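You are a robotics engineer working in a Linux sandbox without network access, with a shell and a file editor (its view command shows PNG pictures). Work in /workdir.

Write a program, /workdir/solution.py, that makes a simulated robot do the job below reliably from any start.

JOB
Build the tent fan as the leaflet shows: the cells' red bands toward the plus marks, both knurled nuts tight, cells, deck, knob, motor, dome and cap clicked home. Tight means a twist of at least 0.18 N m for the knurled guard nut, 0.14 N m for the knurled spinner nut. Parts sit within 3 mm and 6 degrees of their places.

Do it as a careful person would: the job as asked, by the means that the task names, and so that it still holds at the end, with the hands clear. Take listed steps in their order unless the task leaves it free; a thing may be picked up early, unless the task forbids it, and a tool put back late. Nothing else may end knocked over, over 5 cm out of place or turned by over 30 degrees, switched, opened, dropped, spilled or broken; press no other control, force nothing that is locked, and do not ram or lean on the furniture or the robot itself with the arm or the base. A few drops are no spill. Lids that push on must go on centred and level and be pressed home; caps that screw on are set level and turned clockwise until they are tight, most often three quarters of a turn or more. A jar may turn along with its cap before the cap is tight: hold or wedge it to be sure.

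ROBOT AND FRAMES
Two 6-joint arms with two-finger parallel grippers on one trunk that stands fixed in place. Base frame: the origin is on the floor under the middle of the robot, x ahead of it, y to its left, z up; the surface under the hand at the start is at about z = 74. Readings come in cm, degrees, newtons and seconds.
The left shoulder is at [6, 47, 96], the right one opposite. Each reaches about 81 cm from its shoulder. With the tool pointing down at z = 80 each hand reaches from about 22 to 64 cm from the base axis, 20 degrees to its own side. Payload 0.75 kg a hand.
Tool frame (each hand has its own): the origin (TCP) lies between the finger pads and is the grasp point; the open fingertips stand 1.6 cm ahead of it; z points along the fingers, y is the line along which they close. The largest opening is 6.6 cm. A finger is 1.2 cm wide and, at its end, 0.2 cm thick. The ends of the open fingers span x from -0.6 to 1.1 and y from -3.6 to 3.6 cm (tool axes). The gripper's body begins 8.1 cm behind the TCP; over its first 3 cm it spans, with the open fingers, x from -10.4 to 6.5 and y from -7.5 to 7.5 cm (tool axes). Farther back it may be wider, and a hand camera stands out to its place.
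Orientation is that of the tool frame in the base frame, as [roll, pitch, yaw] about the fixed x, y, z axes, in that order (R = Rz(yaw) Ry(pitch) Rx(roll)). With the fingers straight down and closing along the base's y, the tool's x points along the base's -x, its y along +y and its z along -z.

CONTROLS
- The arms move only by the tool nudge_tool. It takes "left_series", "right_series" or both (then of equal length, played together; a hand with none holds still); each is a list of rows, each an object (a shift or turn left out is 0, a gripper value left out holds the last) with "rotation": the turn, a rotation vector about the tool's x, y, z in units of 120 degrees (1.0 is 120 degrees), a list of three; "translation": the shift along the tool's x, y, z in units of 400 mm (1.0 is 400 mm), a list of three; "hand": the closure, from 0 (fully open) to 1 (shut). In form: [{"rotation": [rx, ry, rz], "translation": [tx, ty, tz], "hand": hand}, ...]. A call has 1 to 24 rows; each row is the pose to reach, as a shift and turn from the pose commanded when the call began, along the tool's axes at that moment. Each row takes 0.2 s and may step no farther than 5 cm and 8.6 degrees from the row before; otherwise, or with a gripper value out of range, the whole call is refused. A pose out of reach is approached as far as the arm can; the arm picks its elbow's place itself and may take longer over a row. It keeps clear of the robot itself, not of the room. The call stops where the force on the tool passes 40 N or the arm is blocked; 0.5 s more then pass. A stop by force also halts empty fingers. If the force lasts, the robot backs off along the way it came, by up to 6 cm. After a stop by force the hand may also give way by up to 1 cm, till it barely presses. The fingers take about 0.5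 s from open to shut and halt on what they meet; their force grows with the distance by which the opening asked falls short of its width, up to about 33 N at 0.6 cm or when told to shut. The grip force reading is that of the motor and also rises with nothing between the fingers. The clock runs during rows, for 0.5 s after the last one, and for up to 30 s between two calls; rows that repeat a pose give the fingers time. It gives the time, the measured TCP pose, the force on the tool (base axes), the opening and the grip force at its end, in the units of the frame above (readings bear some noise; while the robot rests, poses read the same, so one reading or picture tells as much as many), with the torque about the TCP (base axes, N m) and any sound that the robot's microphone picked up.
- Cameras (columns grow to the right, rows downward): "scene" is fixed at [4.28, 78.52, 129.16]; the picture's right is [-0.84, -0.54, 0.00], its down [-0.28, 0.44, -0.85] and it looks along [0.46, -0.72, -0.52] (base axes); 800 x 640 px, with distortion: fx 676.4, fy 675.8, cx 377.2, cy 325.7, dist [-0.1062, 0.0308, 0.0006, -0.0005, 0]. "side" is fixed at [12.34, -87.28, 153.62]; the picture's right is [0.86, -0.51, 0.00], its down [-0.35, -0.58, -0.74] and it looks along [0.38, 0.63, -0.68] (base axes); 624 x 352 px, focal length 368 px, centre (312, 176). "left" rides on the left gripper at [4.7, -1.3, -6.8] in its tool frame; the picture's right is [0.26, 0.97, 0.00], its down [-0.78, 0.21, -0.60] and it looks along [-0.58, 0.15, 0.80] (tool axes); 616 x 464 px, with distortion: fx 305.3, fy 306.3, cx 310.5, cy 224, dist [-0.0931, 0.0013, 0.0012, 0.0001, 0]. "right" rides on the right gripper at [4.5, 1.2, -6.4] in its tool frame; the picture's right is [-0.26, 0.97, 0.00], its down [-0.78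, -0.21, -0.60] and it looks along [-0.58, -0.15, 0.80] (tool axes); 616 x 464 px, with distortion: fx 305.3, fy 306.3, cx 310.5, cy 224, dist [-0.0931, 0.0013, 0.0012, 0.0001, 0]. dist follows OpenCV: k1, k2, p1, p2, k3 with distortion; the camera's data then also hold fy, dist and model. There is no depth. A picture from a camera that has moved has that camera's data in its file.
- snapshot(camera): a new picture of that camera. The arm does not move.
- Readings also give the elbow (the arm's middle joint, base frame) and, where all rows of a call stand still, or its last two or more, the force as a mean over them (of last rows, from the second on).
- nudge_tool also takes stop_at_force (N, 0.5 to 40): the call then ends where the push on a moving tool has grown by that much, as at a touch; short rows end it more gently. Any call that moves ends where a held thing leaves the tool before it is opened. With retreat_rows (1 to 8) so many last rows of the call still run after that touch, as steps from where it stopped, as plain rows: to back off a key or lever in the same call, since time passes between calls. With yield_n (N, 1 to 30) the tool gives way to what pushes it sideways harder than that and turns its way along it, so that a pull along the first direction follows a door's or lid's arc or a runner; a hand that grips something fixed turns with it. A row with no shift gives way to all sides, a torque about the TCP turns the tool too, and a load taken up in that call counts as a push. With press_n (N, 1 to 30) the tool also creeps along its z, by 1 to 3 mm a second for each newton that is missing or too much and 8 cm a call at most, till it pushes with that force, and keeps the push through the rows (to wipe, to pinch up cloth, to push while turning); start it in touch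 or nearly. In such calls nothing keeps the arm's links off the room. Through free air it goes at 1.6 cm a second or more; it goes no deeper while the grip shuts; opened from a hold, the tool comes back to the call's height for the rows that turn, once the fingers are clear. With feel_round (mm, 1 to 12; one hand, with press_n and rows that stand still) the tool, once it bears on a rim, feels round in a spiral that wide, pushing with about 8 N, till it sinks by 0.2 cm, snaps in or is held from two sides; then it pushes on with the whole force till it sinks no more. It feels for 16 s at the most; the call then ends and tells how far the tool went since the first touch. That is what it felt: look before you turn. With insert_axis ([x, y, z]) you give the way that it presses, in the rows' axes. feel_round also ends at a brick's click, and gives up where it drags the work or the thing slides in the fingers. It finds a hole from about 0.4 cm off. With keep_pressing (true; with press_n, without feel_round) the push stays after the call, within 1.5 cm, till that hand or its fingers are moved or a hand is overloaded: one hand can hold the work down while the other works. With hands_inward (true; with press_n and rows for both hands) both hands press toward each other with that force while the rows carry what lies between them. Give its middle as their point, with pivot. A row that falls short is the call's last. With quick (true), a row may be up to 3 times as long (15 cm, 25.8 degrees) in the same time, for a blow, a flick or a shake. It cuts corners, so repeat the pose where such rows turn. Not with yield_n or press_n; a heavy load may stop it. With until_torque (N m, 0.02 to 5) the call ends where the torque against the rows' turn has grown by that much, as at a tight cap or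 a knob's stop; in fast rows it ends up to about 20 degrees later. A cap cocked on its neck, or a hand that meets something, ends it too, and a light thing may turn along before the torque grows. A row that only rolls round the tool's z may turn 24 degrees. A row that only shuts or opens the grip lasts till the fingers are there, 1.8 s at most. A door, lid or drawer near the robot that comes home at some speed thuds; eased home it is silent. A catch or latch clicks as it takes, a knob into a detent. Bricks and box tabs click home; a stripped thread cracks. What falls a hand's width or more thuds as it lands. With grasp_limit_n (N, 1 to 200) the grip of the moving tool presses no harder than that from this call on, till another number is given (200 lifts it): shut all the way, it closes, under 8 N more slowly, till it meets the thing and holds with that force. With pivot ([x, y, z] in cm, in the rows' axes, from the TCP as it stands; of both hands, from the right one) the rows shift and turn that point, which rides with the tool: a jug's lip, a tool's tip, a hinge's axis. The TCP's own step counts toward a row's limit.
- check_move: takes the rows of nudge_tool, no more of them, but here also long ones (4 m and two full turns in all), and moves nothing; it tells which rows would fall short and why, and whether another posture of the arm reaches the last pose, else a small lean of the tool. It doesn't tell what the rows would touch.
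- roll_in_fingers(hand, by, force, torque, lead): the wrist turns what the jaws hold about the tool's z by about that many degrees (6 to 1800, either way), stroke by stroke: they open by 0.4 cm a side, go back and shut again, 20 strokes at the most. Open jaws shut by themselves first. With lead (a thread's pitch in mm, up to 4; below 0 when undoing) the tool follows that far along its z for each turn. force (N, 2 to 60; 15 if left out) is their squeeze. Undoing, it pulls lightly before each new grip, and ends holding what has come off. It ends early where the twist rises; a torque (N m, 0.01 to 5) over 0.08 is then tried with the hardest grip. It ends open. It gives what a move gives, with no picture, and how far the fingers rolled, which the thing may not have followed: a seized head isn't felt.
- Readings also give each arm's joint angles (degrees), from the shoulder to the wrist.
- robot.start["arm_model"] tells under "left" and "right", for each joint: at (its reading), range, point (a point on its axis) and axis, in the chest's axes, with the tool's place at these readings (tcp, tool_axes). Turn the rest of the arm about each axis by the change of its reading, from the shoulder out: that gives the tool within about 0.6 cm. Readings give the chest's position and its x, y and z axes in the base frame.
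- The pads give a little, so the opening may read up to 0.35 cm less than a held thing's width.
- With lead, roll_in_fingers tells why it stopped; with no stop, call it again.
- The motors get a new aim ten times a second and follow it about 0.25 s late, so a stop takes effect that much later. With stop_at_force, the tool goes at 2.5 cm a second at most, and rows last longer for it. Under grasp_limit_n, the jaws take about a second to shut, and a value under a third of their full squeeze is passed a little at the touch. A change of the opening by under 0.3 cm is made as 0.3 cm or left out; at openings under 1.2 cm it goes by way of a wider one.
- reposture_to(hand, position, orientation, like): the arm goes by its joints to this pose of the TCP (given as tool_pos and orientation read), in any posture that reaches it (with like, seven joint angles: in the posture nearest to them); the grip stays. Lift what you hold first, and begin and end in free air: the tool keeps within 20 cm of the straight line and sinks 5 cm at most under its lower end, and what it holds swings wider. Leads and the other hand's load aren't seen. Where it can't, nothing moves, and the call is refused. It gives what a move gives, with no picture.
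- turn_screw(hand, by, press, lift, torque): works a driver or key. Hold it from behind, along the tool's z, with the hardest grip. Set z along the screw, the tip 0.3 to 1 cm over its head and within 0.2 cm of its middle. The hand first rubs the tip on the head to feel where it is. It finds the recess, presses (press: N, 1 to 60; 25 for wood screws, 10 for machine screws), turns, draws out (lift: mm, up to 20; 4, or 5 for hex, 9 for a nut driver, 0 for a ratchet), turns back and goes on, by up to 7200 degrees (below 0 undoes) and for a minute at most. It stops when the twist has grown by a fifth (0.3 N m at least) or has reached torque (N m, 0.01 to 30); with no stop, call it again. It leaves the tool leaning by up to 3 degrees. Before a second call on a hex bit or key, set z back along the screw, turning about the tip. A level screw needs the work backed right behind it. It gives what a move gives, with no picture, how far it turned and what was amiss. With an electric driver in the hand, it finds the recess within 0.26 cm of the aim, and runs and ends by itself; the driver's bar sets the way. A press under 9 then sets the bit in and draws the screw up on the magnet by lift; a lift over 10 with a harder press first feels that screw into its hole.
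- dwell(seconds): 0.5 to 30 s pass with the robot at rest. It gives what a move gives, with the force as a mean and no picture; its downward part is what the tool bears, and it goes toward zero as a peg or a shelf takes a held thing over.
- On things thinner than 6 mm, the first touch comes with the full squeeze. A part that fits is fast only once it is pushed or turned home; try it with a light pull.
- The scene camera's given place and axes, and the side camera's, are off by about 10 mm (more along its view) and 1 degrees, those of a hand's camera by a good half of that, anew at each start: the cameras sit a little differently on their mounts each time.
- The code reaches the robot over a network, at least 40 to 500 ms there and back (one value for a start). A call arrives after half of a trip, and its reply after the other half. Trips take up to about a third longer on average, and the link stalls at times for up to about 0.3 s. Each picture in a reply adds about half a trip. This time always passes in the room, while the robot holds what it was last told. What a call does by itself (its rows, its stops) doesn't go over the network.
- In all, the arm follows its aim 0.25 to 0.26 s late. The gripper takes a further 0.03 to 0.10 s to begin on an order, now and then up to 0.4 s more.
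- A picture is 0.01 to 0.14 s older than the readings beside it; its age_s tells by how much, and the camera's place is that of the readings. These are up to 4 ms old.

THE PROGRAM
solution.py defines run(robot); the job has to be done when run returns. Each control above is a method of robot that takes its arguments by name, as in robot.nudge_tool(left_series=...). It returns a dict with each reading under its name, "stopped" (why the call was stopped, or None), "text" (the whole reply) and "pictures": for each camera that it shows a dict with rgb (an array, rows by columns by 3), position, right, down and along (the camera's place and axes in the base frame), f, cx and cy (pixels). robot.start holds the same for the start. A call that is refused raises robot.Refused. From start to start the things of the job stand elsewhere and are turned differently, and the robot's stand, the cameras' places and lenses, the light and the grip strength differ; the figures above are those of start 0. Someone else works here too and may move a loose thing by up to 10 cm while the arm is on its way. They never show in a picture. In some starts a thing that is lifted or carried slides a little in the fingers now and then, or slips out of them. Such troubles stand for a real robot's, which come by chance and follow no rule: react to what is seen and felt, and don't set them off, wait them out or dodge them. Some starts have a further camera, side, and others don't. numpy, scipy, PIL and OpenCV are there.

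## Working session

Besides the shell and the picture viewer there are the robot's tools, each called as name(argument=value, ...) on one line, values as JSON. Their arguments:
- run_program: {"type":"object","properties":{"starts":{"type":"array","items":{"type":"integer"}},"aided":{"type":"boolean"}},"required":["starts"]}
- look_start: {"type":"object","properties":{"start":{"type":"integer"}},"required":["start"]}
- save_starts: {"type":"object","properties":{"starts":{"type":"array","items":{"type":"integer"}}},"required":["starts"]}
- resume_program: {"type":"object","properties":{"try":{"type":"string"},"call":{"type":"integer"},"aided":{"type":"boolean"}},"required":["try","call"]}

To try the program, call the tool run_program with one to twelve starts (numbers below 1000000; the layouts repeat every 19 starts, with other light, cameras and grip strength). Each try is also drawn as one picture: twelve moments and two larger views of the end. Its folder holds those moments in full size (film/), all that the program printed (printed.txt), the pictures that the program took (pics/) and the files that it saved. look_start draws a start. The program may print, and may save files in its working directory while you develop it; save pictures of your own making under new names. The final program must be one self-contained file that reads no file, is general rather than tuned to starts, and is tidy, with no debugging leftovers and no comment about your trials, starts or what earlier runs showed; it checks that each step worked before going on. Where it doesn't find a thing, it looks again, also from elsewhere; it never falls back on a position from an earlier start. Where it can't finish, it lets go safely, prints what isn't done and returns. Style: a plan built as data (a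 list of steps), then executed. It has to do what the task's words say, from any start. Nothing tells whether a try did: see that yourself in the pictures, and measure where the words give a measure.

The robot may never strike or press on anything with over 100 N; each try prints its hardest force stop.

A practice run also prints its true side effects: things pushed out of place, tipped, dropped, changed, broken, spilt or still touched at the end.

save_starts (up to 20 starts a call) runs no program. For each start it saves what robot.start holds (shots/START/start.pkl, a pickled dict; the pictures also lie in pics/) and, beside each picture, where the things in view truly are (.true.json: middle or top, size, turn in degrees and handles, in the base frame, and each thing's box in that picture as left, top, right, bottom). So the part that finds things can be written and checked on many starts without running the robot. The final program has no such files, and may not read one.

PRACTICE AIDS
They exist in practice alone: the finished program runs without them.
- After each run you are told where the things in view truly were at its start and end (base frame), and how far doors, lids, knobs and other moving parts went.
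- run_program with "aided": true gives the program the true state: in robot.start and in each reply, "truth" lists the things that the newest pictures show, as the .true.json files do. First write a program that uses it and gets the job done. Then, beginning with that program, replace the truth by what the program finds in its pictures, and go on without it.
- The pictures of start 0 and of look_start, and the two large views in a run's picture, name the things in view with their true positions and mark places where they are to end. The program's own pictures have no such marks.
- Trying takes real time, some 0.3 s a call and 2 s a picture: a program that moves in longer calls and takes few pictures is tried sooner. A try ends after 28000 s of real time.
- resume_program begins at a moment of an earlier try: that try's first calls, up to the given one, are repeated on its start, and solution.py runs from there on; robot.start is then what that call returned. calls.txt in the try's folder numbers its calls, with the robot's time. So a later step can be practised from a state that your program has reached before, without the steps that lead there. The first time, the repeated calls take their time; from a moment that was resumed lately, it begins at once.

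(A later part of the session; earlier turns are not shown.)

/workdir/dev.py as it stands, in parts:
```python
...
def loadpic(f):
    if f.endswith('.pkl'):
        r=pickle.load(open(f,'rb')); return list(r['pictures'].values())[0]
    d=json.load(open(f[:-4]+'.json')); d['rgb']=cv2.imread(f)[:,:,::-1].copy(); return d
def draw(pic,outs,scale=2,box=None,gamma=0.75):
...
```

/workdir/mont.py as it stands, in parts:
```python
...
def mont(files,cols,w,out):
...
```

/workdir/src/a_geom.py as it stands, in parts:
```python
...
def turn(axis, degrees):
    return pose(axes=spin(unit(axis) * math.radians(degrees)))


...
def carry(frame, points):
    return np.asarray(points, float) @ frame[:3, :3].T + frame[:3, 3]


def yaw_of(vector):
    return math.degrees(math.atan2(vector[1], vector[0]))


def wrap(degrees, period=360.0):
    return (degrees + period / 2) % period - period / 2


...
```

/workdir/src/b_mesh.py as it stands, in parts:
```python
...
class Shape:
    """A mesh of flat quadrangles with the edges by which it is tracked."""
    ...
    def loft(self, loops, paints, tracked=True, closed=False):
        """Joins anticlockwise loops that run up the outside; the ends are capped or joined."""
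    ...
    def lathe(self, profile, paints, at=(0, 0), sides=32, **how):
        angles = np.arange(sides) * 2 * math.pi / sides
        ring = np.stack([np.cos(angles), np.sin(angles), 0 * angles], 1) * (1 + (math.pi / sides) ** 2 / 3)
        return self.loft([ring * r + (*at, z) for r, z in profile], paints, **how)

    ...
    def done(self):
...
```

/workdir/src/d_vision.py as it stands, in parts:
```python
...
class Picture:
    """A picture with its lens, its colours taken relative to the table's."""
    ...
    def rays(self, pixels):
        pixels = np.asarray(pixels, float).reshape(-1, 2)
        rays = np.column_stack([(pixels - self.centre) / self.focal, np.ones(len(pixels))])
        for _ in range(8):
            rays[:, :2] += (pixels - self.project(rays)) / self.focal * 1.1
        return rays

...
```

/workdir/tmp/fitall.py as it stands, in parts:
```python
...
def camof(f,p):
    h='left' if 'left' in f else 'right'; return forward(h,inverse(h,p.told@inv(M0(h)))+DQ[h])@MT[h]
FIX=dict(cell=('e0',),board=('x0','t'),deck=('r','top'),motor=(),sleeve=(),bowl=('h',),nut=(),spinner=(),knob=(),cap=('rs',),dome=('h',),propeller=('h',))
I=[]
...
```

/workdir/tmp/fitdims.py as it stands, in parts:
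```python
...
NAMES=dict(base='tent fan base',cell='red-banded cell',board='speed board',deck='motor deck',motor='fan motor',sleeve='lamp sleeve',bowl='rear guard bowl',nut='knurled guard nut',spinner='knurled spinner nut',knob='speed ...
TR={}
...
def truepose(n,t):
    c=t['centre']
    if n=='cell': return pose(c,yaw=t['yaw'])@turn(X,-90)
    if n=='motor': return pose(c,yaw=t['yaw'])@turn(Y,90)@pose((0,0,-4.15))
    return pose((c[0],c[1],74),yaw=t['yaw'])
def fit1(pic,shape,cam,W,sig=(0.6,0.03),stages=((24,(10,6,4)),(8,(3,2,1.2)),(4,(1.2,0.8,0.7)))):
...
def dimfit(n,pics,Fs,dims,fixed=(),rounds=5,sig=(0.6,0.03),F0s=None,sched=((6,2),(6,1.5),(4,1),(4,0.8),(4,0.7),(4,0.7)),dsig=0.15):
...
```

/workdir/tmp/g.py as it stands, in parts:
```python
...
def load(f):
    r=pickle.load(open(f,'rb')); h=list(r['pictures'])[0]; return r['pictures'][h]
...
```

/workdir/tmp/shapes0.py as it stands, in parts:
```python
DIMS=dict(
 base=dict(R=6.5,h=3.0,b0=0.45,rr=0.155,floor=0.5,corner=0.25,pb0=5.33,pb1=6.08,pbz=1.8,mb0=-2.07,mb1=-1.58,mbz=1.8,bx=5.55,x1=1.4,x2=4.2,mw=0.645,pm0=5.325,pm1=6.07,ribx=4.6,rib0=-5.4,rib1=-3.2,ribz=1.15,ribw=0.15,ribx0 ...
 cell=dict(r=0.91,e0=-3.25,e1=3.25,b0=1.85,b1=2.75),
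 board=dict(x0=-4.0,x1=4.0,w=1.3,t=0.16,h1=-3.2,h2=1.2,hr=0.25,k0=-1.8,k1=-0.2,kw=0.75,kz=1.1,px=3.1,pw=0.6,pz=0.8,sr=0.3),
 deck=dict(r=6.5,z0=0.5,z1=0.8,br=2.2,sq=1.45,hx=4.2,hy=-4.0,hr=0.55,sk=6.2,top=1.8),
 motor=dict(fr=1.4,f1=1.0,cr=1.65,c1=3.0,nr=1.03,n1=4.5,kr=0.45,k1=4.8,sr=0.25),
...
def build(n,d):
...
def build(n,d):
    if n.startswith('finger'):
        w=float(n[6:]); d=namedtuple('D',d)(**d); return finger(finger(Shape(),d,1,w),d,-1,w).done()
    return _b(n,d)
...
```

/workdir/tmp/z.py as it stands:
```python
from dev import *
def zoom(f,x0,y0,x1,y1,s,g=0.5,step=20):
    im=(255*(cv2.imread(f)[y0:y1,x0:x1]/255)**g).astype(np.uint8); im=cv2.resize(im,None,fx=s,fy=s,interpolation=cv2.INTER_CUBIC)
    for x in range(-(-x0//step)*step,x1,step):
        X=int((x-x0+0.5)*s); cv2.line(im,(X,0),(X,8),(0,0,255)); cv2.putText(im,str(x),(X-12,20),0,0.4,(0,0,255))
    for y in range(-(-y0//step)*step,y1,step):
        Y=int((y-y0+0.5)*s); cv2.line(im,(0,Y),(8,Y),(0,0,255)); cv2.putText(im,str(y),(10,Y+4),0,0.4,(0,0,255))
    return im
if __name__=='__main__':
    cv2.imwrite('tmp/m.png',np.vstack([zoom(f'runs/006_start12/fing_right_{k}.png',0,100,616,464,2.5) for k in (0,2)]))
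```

View /workdir/tmp/m.png

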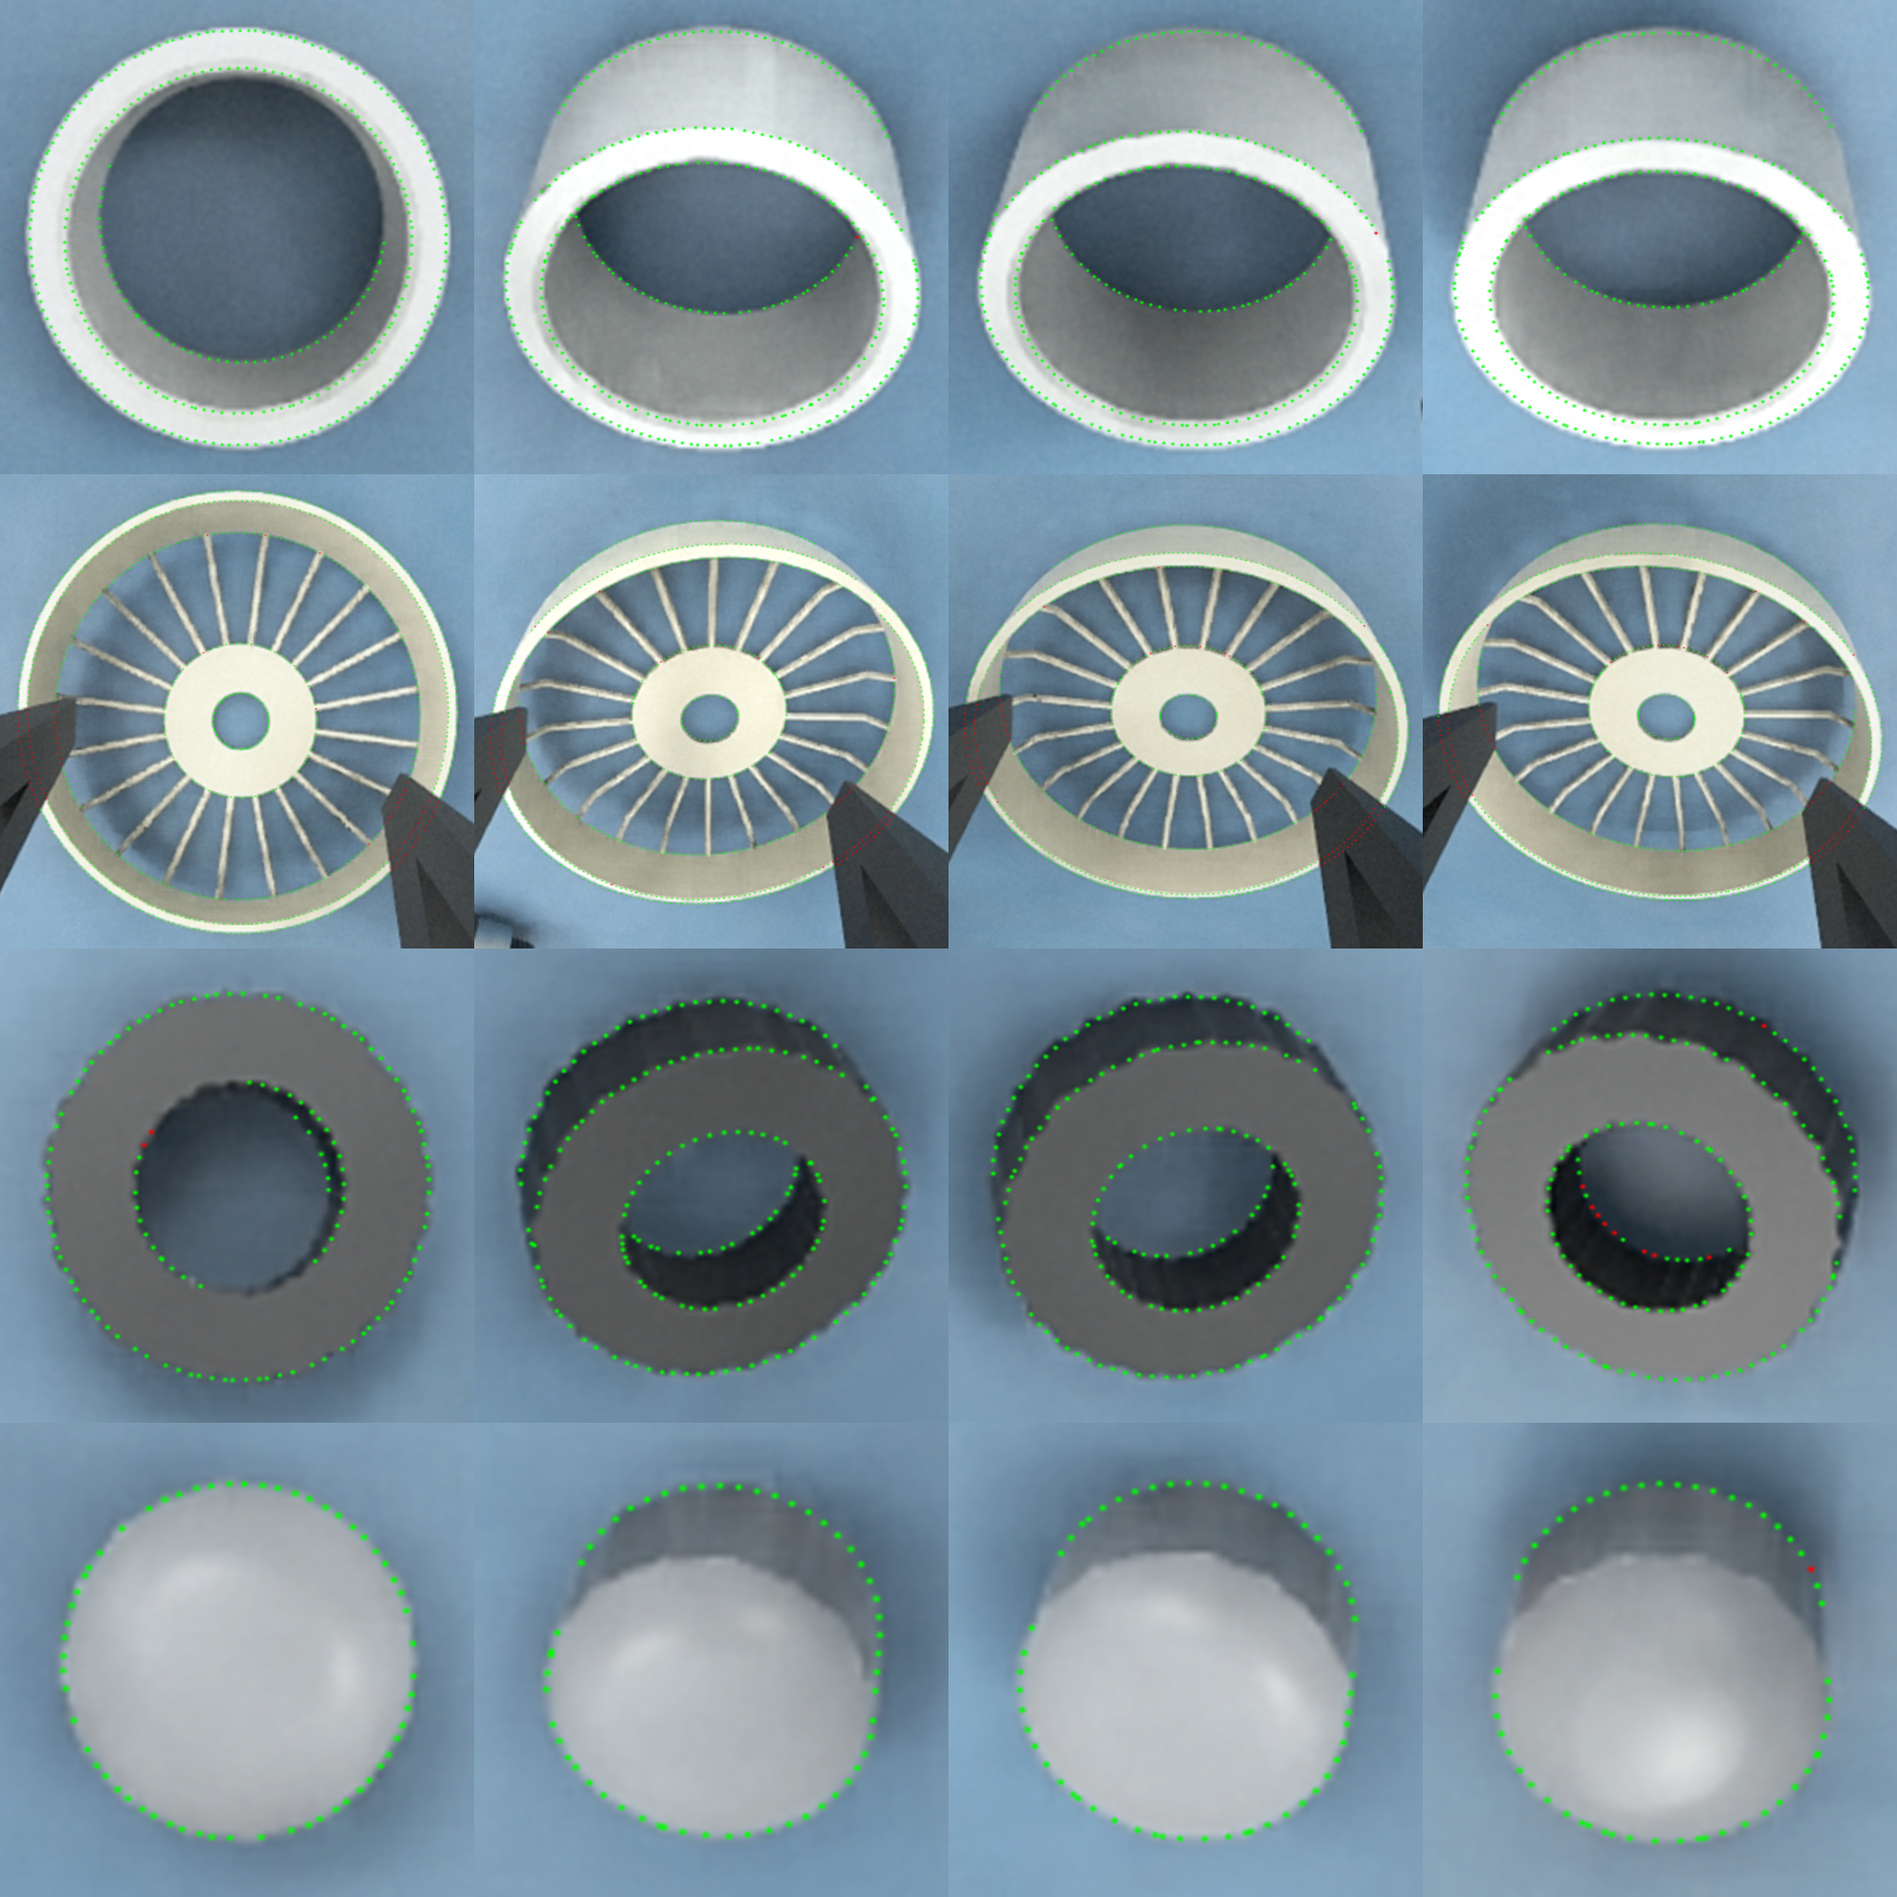

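```bash
cd /workdir && sed -i "s/bowl=('h',)/bowl=('r',)/; s/dome=('h',)/dome=('r',)/" tmp/fitall.py && ./py tmp/fitall.py bowl && ./py tmp/fitall.py knob cap dome propeller; python3 -c "
import json
for t in json.load(open('/workdir/shots/12/pics/000_scene.true.json'))['things']: print(t)"
```

```text
bowl ri=7.216(0.005) z0=1.040(0.014) h=3.668(0.014) hr=3.151(0.005) hi=1.138(0.006) hz=0.117(0.018) bloom -0.36
  inl [0.83 0.82 0.79 0.8  0.88] rms [0.21 0.36 0.38 0.39 0.35]
  off [ 0.04  0.07 -0.05]
knob r=1.092(0.009) z1=1.299(0.032) r2=0.950(0.150) h=1.400(0.150) bloom 0.03
  inl [0.93 0.83 0.76] rms [0.07 0.37 0.36]
  off [0.05 0.11 0.01]
cap r=2.099(0.016) z0=0.655(0.089) z1=1.244(0.085) h=1.400(0.150) bloom 0.0
  inl [0.95 0.91 0.92 0.91] rms [0.1  0.29 0.25 0.22]
  off [0.1  0.17 0.02]
dome ri=7.208(0.004) h0=0.450(0.015) hr=2.399(0.004) hi=1.554(0.014) hz0=2.439(0.021) h=3.661(0.017) fl=3.400(0.150) bloom -0.07
  inl [0.73 0.74 0.75 0.74] rms [0.48 0.39 0.37 0.34]
  off [0.33 0.17 0.57]
propeller r=1.516(0.011) ri=0.344(0.012) bloom 0.05
  inl [0.35 0.54 0.48 0.4 ] rms [0.47 0.43 0.44 0.28]
  off [0.26 0.24 0.09]
{'name': 'tent fan base', 'centre': [41.9, -2.1, 75.5], 'size': [13.0, 13.0, 3.0], 'yaw': -8.0, 'tilt': 0, 'foot_top_z': [74.0, 77.0], 'box': [234, 332, 345, 398]}
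{'name': 'speed board', 'centre': [27.6, 18.7, 75.6], 'size': [8.0, 2.6, 3.2], 'yaw': 25.0, 'tilt': 0, 'foot_top_z': [74.0, 77.2], 'box': [129, 320, 179, 355]}
{'name': 'lamp sleeve', 'centre': [31.7, 44.8, 75.4], 'size': [5.8, 5.7, 2.9], 'yaw': -116.0, 'tilt': 0, 'foot_top_z': [74.0, 76.9], 'box': [126, 275, 158, 299]}
{'name': 'rear guard bowl', 'centre': [63.4, 43.5, 75.9], 'size': [15.1, 15.1, 3.8], 'yaw': 95.0, 'tilt': 0, 'foot_top_z': [74.0, 77.8], 'box': [259, 242, 333, 278]}
{'name': 'propeller', 'centre': [44.6, -26.0, 75.2], 'size': [13.1, 12.8, 2.4], 'yaw': 155.0, 'tilt': 0, 'foot_top_z': [74.0, 76.4], 'box': [334, 406, 444, 469]}
{'name': 'red-banded cell', 'centre': [27.5, 32.3, 74.9], 'size': [1.8, 6.5, 1.8], 'yaw': -159.0, 'tilt': 0, 'foot_top_z': [74.0, 75.8], 'box': [120, 304, 149, 322]}
{'name': 'red-banded cell', 'centre': [30.6, 9.3, 74.9], 'size': [1.8, 6.5, 1.8], 'yaw': -69.0, 'tilt': 0, 'foot_top_z': [74.0, 75.8], 'box': [168, 344, 209, 369]}
{'name': 'red-banded cell', 'centre': [41.1, 24.6, 74.9], 'size': [1.8, 6.5, 1.8], 'yaw': -31.0, 'tilt': 0, 'foot_top_z': [74.0, 75.8], 'box': [214, 301, 232, 324]}
{'name': 'red-banded cell', 'centre': [38.9, 10.3, 74.9], 'size': [1.8, 6.5, 1.8], 'yaw': 61.0, 'tilt': 0, 'foot_top_z': [74.0, 75.8], 'box': [217, 336, 261, 349]}
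{'name': 'motor deck', 'centre': [55.8, 14.0, 74.9], 'size': [13.0, 13.0, 1.8], 'yaw': 1.0, 'tilt': 0, 'foot_top_z': [74.0, 75.8], 'box': [275, 298, 378, 336]}
{'name': 'speed knob', 'centre': [52.3, 2.4, 74.7], 'size': [2.2, 2.2, 1.4], 'yaw': 171.0, 'tilt': 0, 'foot_top_z': [74.0, 75.4], 'box': [332, 337, 347, 350]}
{'name': 'fan motor', 'centre': [53.6, 27.2, 75.6], 'size': [3.3, 3.3, 8.3], 'yaw': -31.0, 'tilt': 90, 'foot_top_z': [74.0, 77.3], 'box': [260, 282, 307, 301]}
{'name': 'knurled guard nut', 'centre': [56.5, -6.5, 74.6], 'size': [4.2, 4.2, 1.2], 'yaw': 51.0, 'tilt': 0, 'foot_top_z': [74.0, 75.2], 'box': [376, 349, 405, 368]}
{'name': 'knurled spinner nut', 'centre': [32.5, -28.1, 74.8], 'size': [2.6, 2.5, 1.6], 'yaw': -92.0, 'tilt': 0, 'foot_top_z': [74.0, 75.6], 'box': [292, 461, 316, 485]}
{'name': 'domed guard', 'centre': [45.6, -47.0, 76.1], 'size': [15.8, 15.8, 4.2], 'yaw': 147.0, 'tilt': 0, 'foot_top_z': [74.0, 78.2], 'box': [425, 473, 590, 587]}
{'name': 'hub cap', 'centre': [60.3, -18.8, 74.7], 'size': [4.2, 4.2, 1.4], 'yaw': -172.0, 'tilt': 0, 'foot_top_z': [74.0, 75.4], 'box': [446, 373, 476, 393]}
```

View /workdir/tmp/m.png

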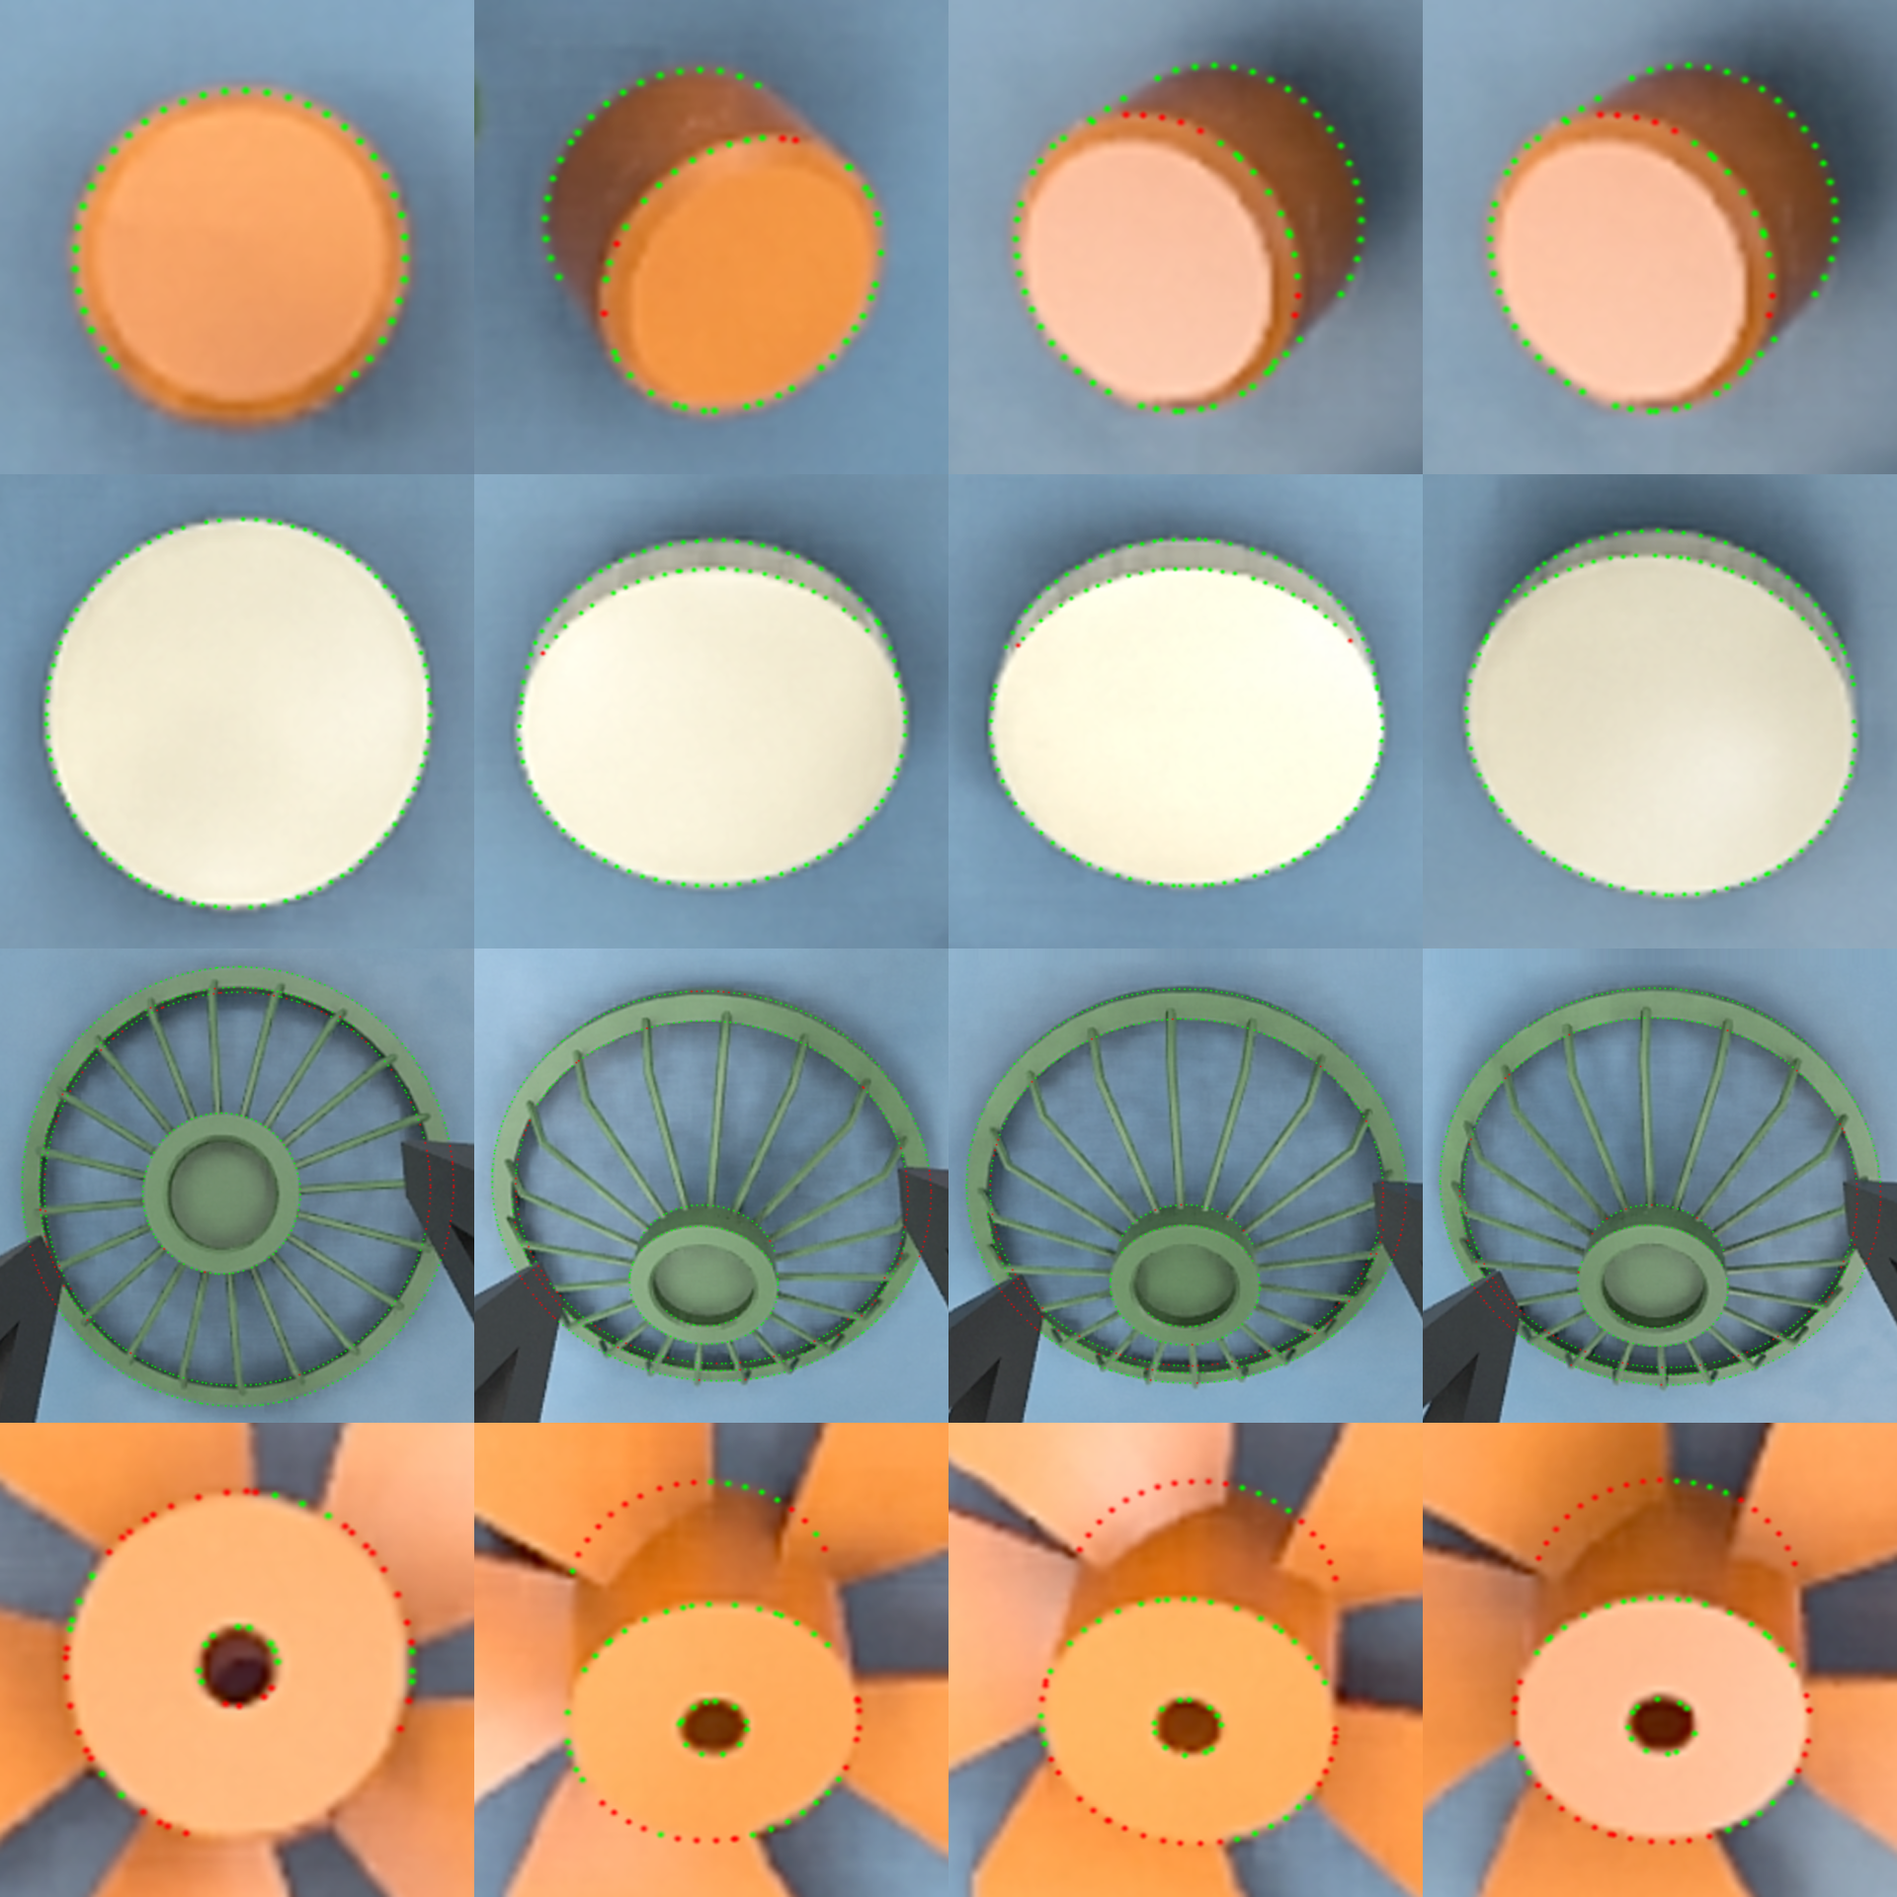

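```bash
cd /workdir && cat > tmp/v.py <<'E'
from z import *
D='runs/005_start12/'
ims=[zoom(D+f'propeller_right_{k}.png',158,74,458,374,3,0.9) for k in range(4)]
cv2.imwrite('tmp/m.png',np.vstack([np.hstack(ims[:2]),np.hstack(ims[2:])]))
E
./py tmp/v.py
```

```text
(no output)
```

View /workdir/tmp/m.png

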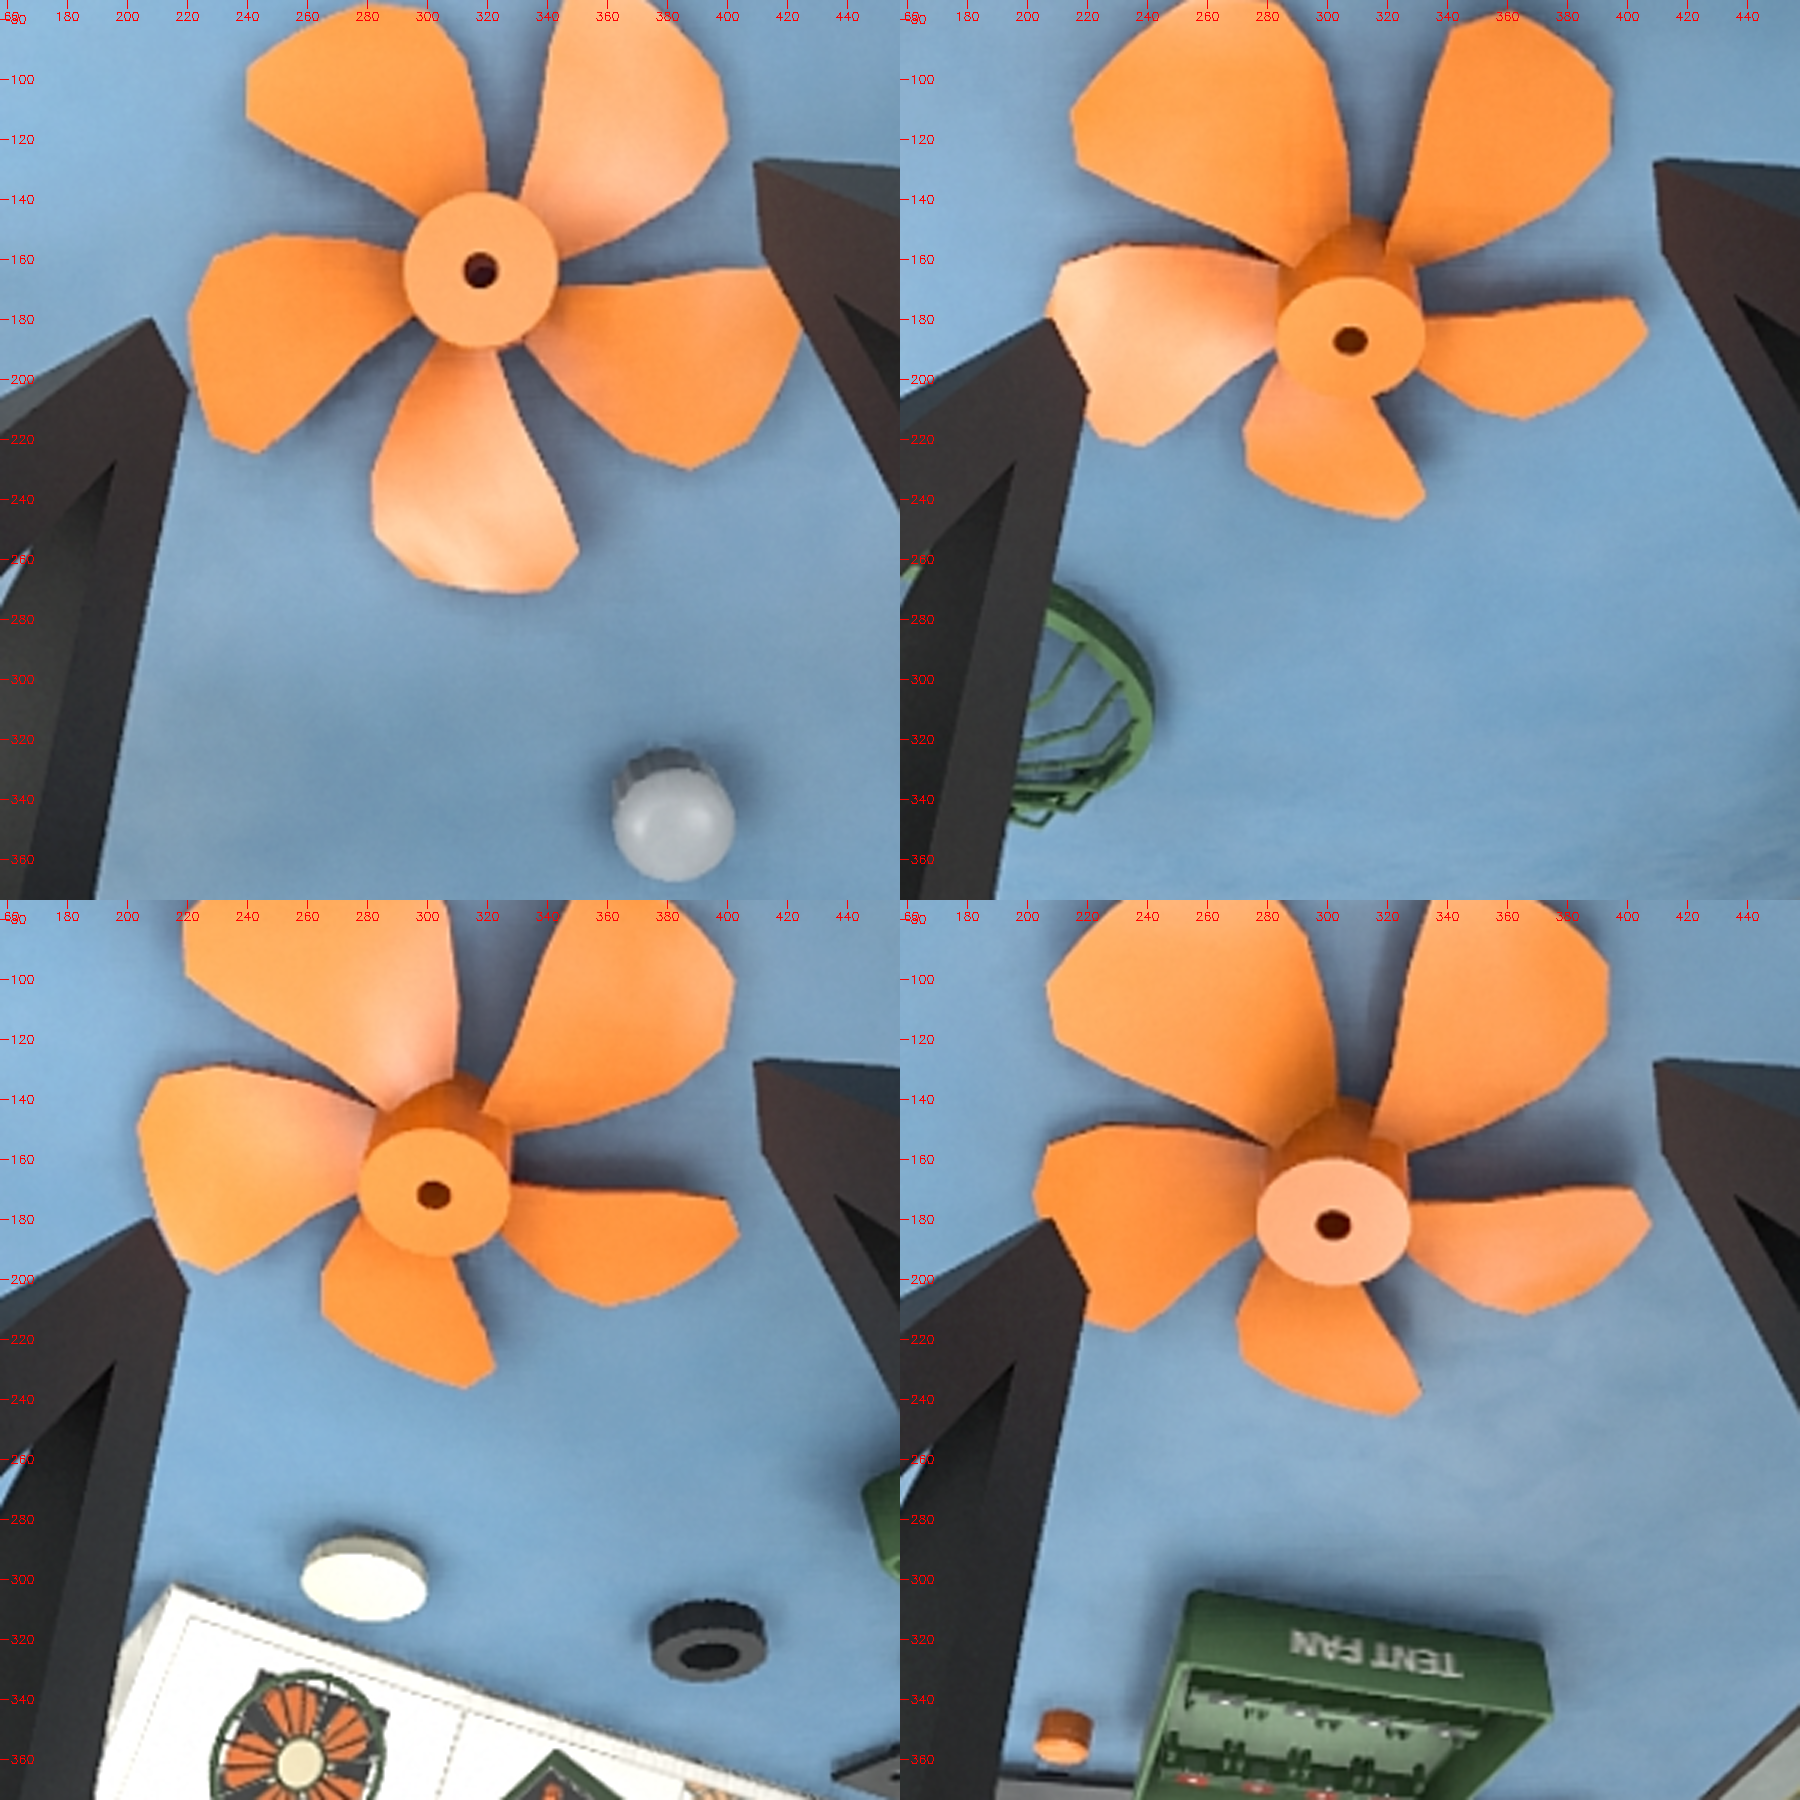

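```bash
cd /workdir && cat > tmp/prop.py <<'E'
import sys; sys.argv=sys.argv[:1]
exec(open('/workdir/tmp/fitall.py').read().split('FIX=')[0])
import fitdims
n='propeller'; W=truepose(n,TR[NAMES[n]])
files=sorted(glob.glob(D+'propeller*.pkl')); pics=[Picture(loadpic(f)) for f in files]; cams=[camof(f,p) for f,p in zip(files,pics)]
DIMS[n]['r']=1.5; DIMS[n]['ri']=0.34
sh=build(n,DIMS[n]); Fs=[fit1(p,sh,c,W,sig=(0.3,0.005))[0] for p,c in zip(pics,cams)]
def bp(px,z):
    r=pics[0].rays([(158+px[0]/3-0.5,74+px[1]/3-0.5)])[0]; T=inv(Fs[0]); o=T[:3,3]; d=T[:3,:3]@r; return o+d*(z-o[2])/d[2]
U=[(560,285),(640,283),(720,268),(772,270),(802,328)]; L=[(523,343),(570,400),(632,452),(690,468),(748,440)]
d=dict(r=1.5,ri=0.34,h=2.4)
for nm,P,z in (('u',U,0.3),('l',L,1.6)):
    for i,p in enumerate(P):
        v=bp(p,z); print(nm,i,v,norm(v[:2]),yaw_of(v)); d[f'{nm}{i}x'],d[f'{nm}{i}y'],d[f'{nm}{i}z']=v
def pb(n,d):
    s=Shape(); s.lathe([(d['r'],0),(d['r'],d['h']),(d['ri'],d['h']),(d['ri'],0)],'orange',closed=True)
    for k in range(5):
        loops=[]
        for i in range(5):
            u=np.array([d[f'u{i}{c}'] for c in 'xyz']); l=np.array([d[f'l{i}{c}'] for c in 'xyz'])
            loops.append(carry(turn(Z,72*k),[l,u,u+Z*0.03,l+Z*0.03]))
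        nrm=np.cross(loops[1][1]-loops[1][0],loops[1][2]-loops[1][1])@(loops[2][0]-loops[1][0])
        s.loft([l if nrm>0 else l[::-1] for l in loops],'orange')
    return s.done()
fitdims.build=pb
outs=dimfit(n,pics,Fs,d,fixed=('h','r'),sig=(0.2,0.01),F0s=[inv(c)@W for c in cams],dsig=0.5,sched=((16,6),(12,4),(8,3),(6,2),(6,1.5),(4,1),(4,0.8),(4,0.7)))
for nm in 'ul':
    for i in range(5):
        v=np.array([d[f'{nm}{i}{c}'] for c in 'xyz']); print(nm,i,v,round(norm(v[:2]),2),round(yaw_of(v),1),round(wrap(yaw_of(v),72),1))
mont([draw(p,[(o,F)],box=10,scale=3) for p,o,F in zip(pics,outs,Fs)],2,600,'/workdir/tmp/m.png')
E
./py tmp/prop.py
```

```text
u 0 [-0.36  1.53  0.3 ] 1.5756285608959149 103.38048425509807
u 1 [-0.85  3.14  0.3 ] 3.254461612537441 105.18236053374231
u 2 [-1.6   4.67  0.3 ] 4.935575403923867 108.96911967527008
u 3 [-1.86  5.73  0.3 ] 6.022604169837453 107.99770371151106
u 4 [-0.87  6.68  0.3 ] 6.73252771553777 97.44771786489886
l 0 [1.07 1.13 1.6 ] 1.5563895358159239 46.56049407761442
l 1 [1.9  2.33 1.6 ] 3.0096488824297376 50.81465888523283
l 2 [2.56 3.8  1.6 ] 4.578159786919728 56.056521817193754
l 3 [2.55 4.99 1.6 ] 5.602421651875067 62.965505565886666
l 4 [1.7  5.93 1.6 ] 6.171451991362892 73.99756627173437
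propeller ri=0.355(0.012) u0x=-0.171(0.170) u0y=1.536(0.467) u0z=1.164(0.045) u1x=-0.710(0.053) u1y=3.028(0.121) u1z=1.259(0.022) u2x=-1.439(0.038) u2y=4.601(0.078) u2z=1.238(0.021) u3x=-1.774(0.030) u3y=5.735(0.026) u3z=1.272(0.022) u4x=-0.995(0.036) u4y=6.595(0.025) u4z=1.284(0.022) l0x=1.048(0.047) l0y=1.167(0.063) l0z=0.277(0.059) l1x=1.897(0.038) l1y=2.363(0.065) l1z=0.218(0.025) l2x=2.663(0.024) l2y=3.999(0.035) l2z=0.257(0.022) l3x=2.696(0.030) l3y=5.375(0.029) l3z=0.262(0.023) l4x=1.637(0.036) l4y=6.488(0.026) l4z=0.313(0.024) bloom 0.28
  inl [0.83 0.81 0.84 0.8 ] rms [0.49 0.45 0.4  0.4 ]
u 0 [-0.17  1.54  1.16] 1.55 96.4 24.4
u 1 [-0.71  3.03  1.26] 3.11 103.2 31.2
u 2 [-1.44  4.6   1.24] 4.82 107.4 35.4
u 3 [-1.77  5.74  1.27] 6.0 107.2 35.2
u 4 [-0.99  6.6   1.28] 6.67 98.6 26.6
l 0 [1.05 1.17 0.28] 1.57 48.1 -23.9
l 1 [1.9  2.36 0.22] 3.03 51.2 -20.8
l 2 [2.66 4.   0.26] 4.8 56.3 -15.7
l 3 [2.7  5.38 0.26] 6.01 63.4 -8.6
l 4 [1.64 6.49 0.31] 6.69 75.8 3.8
```

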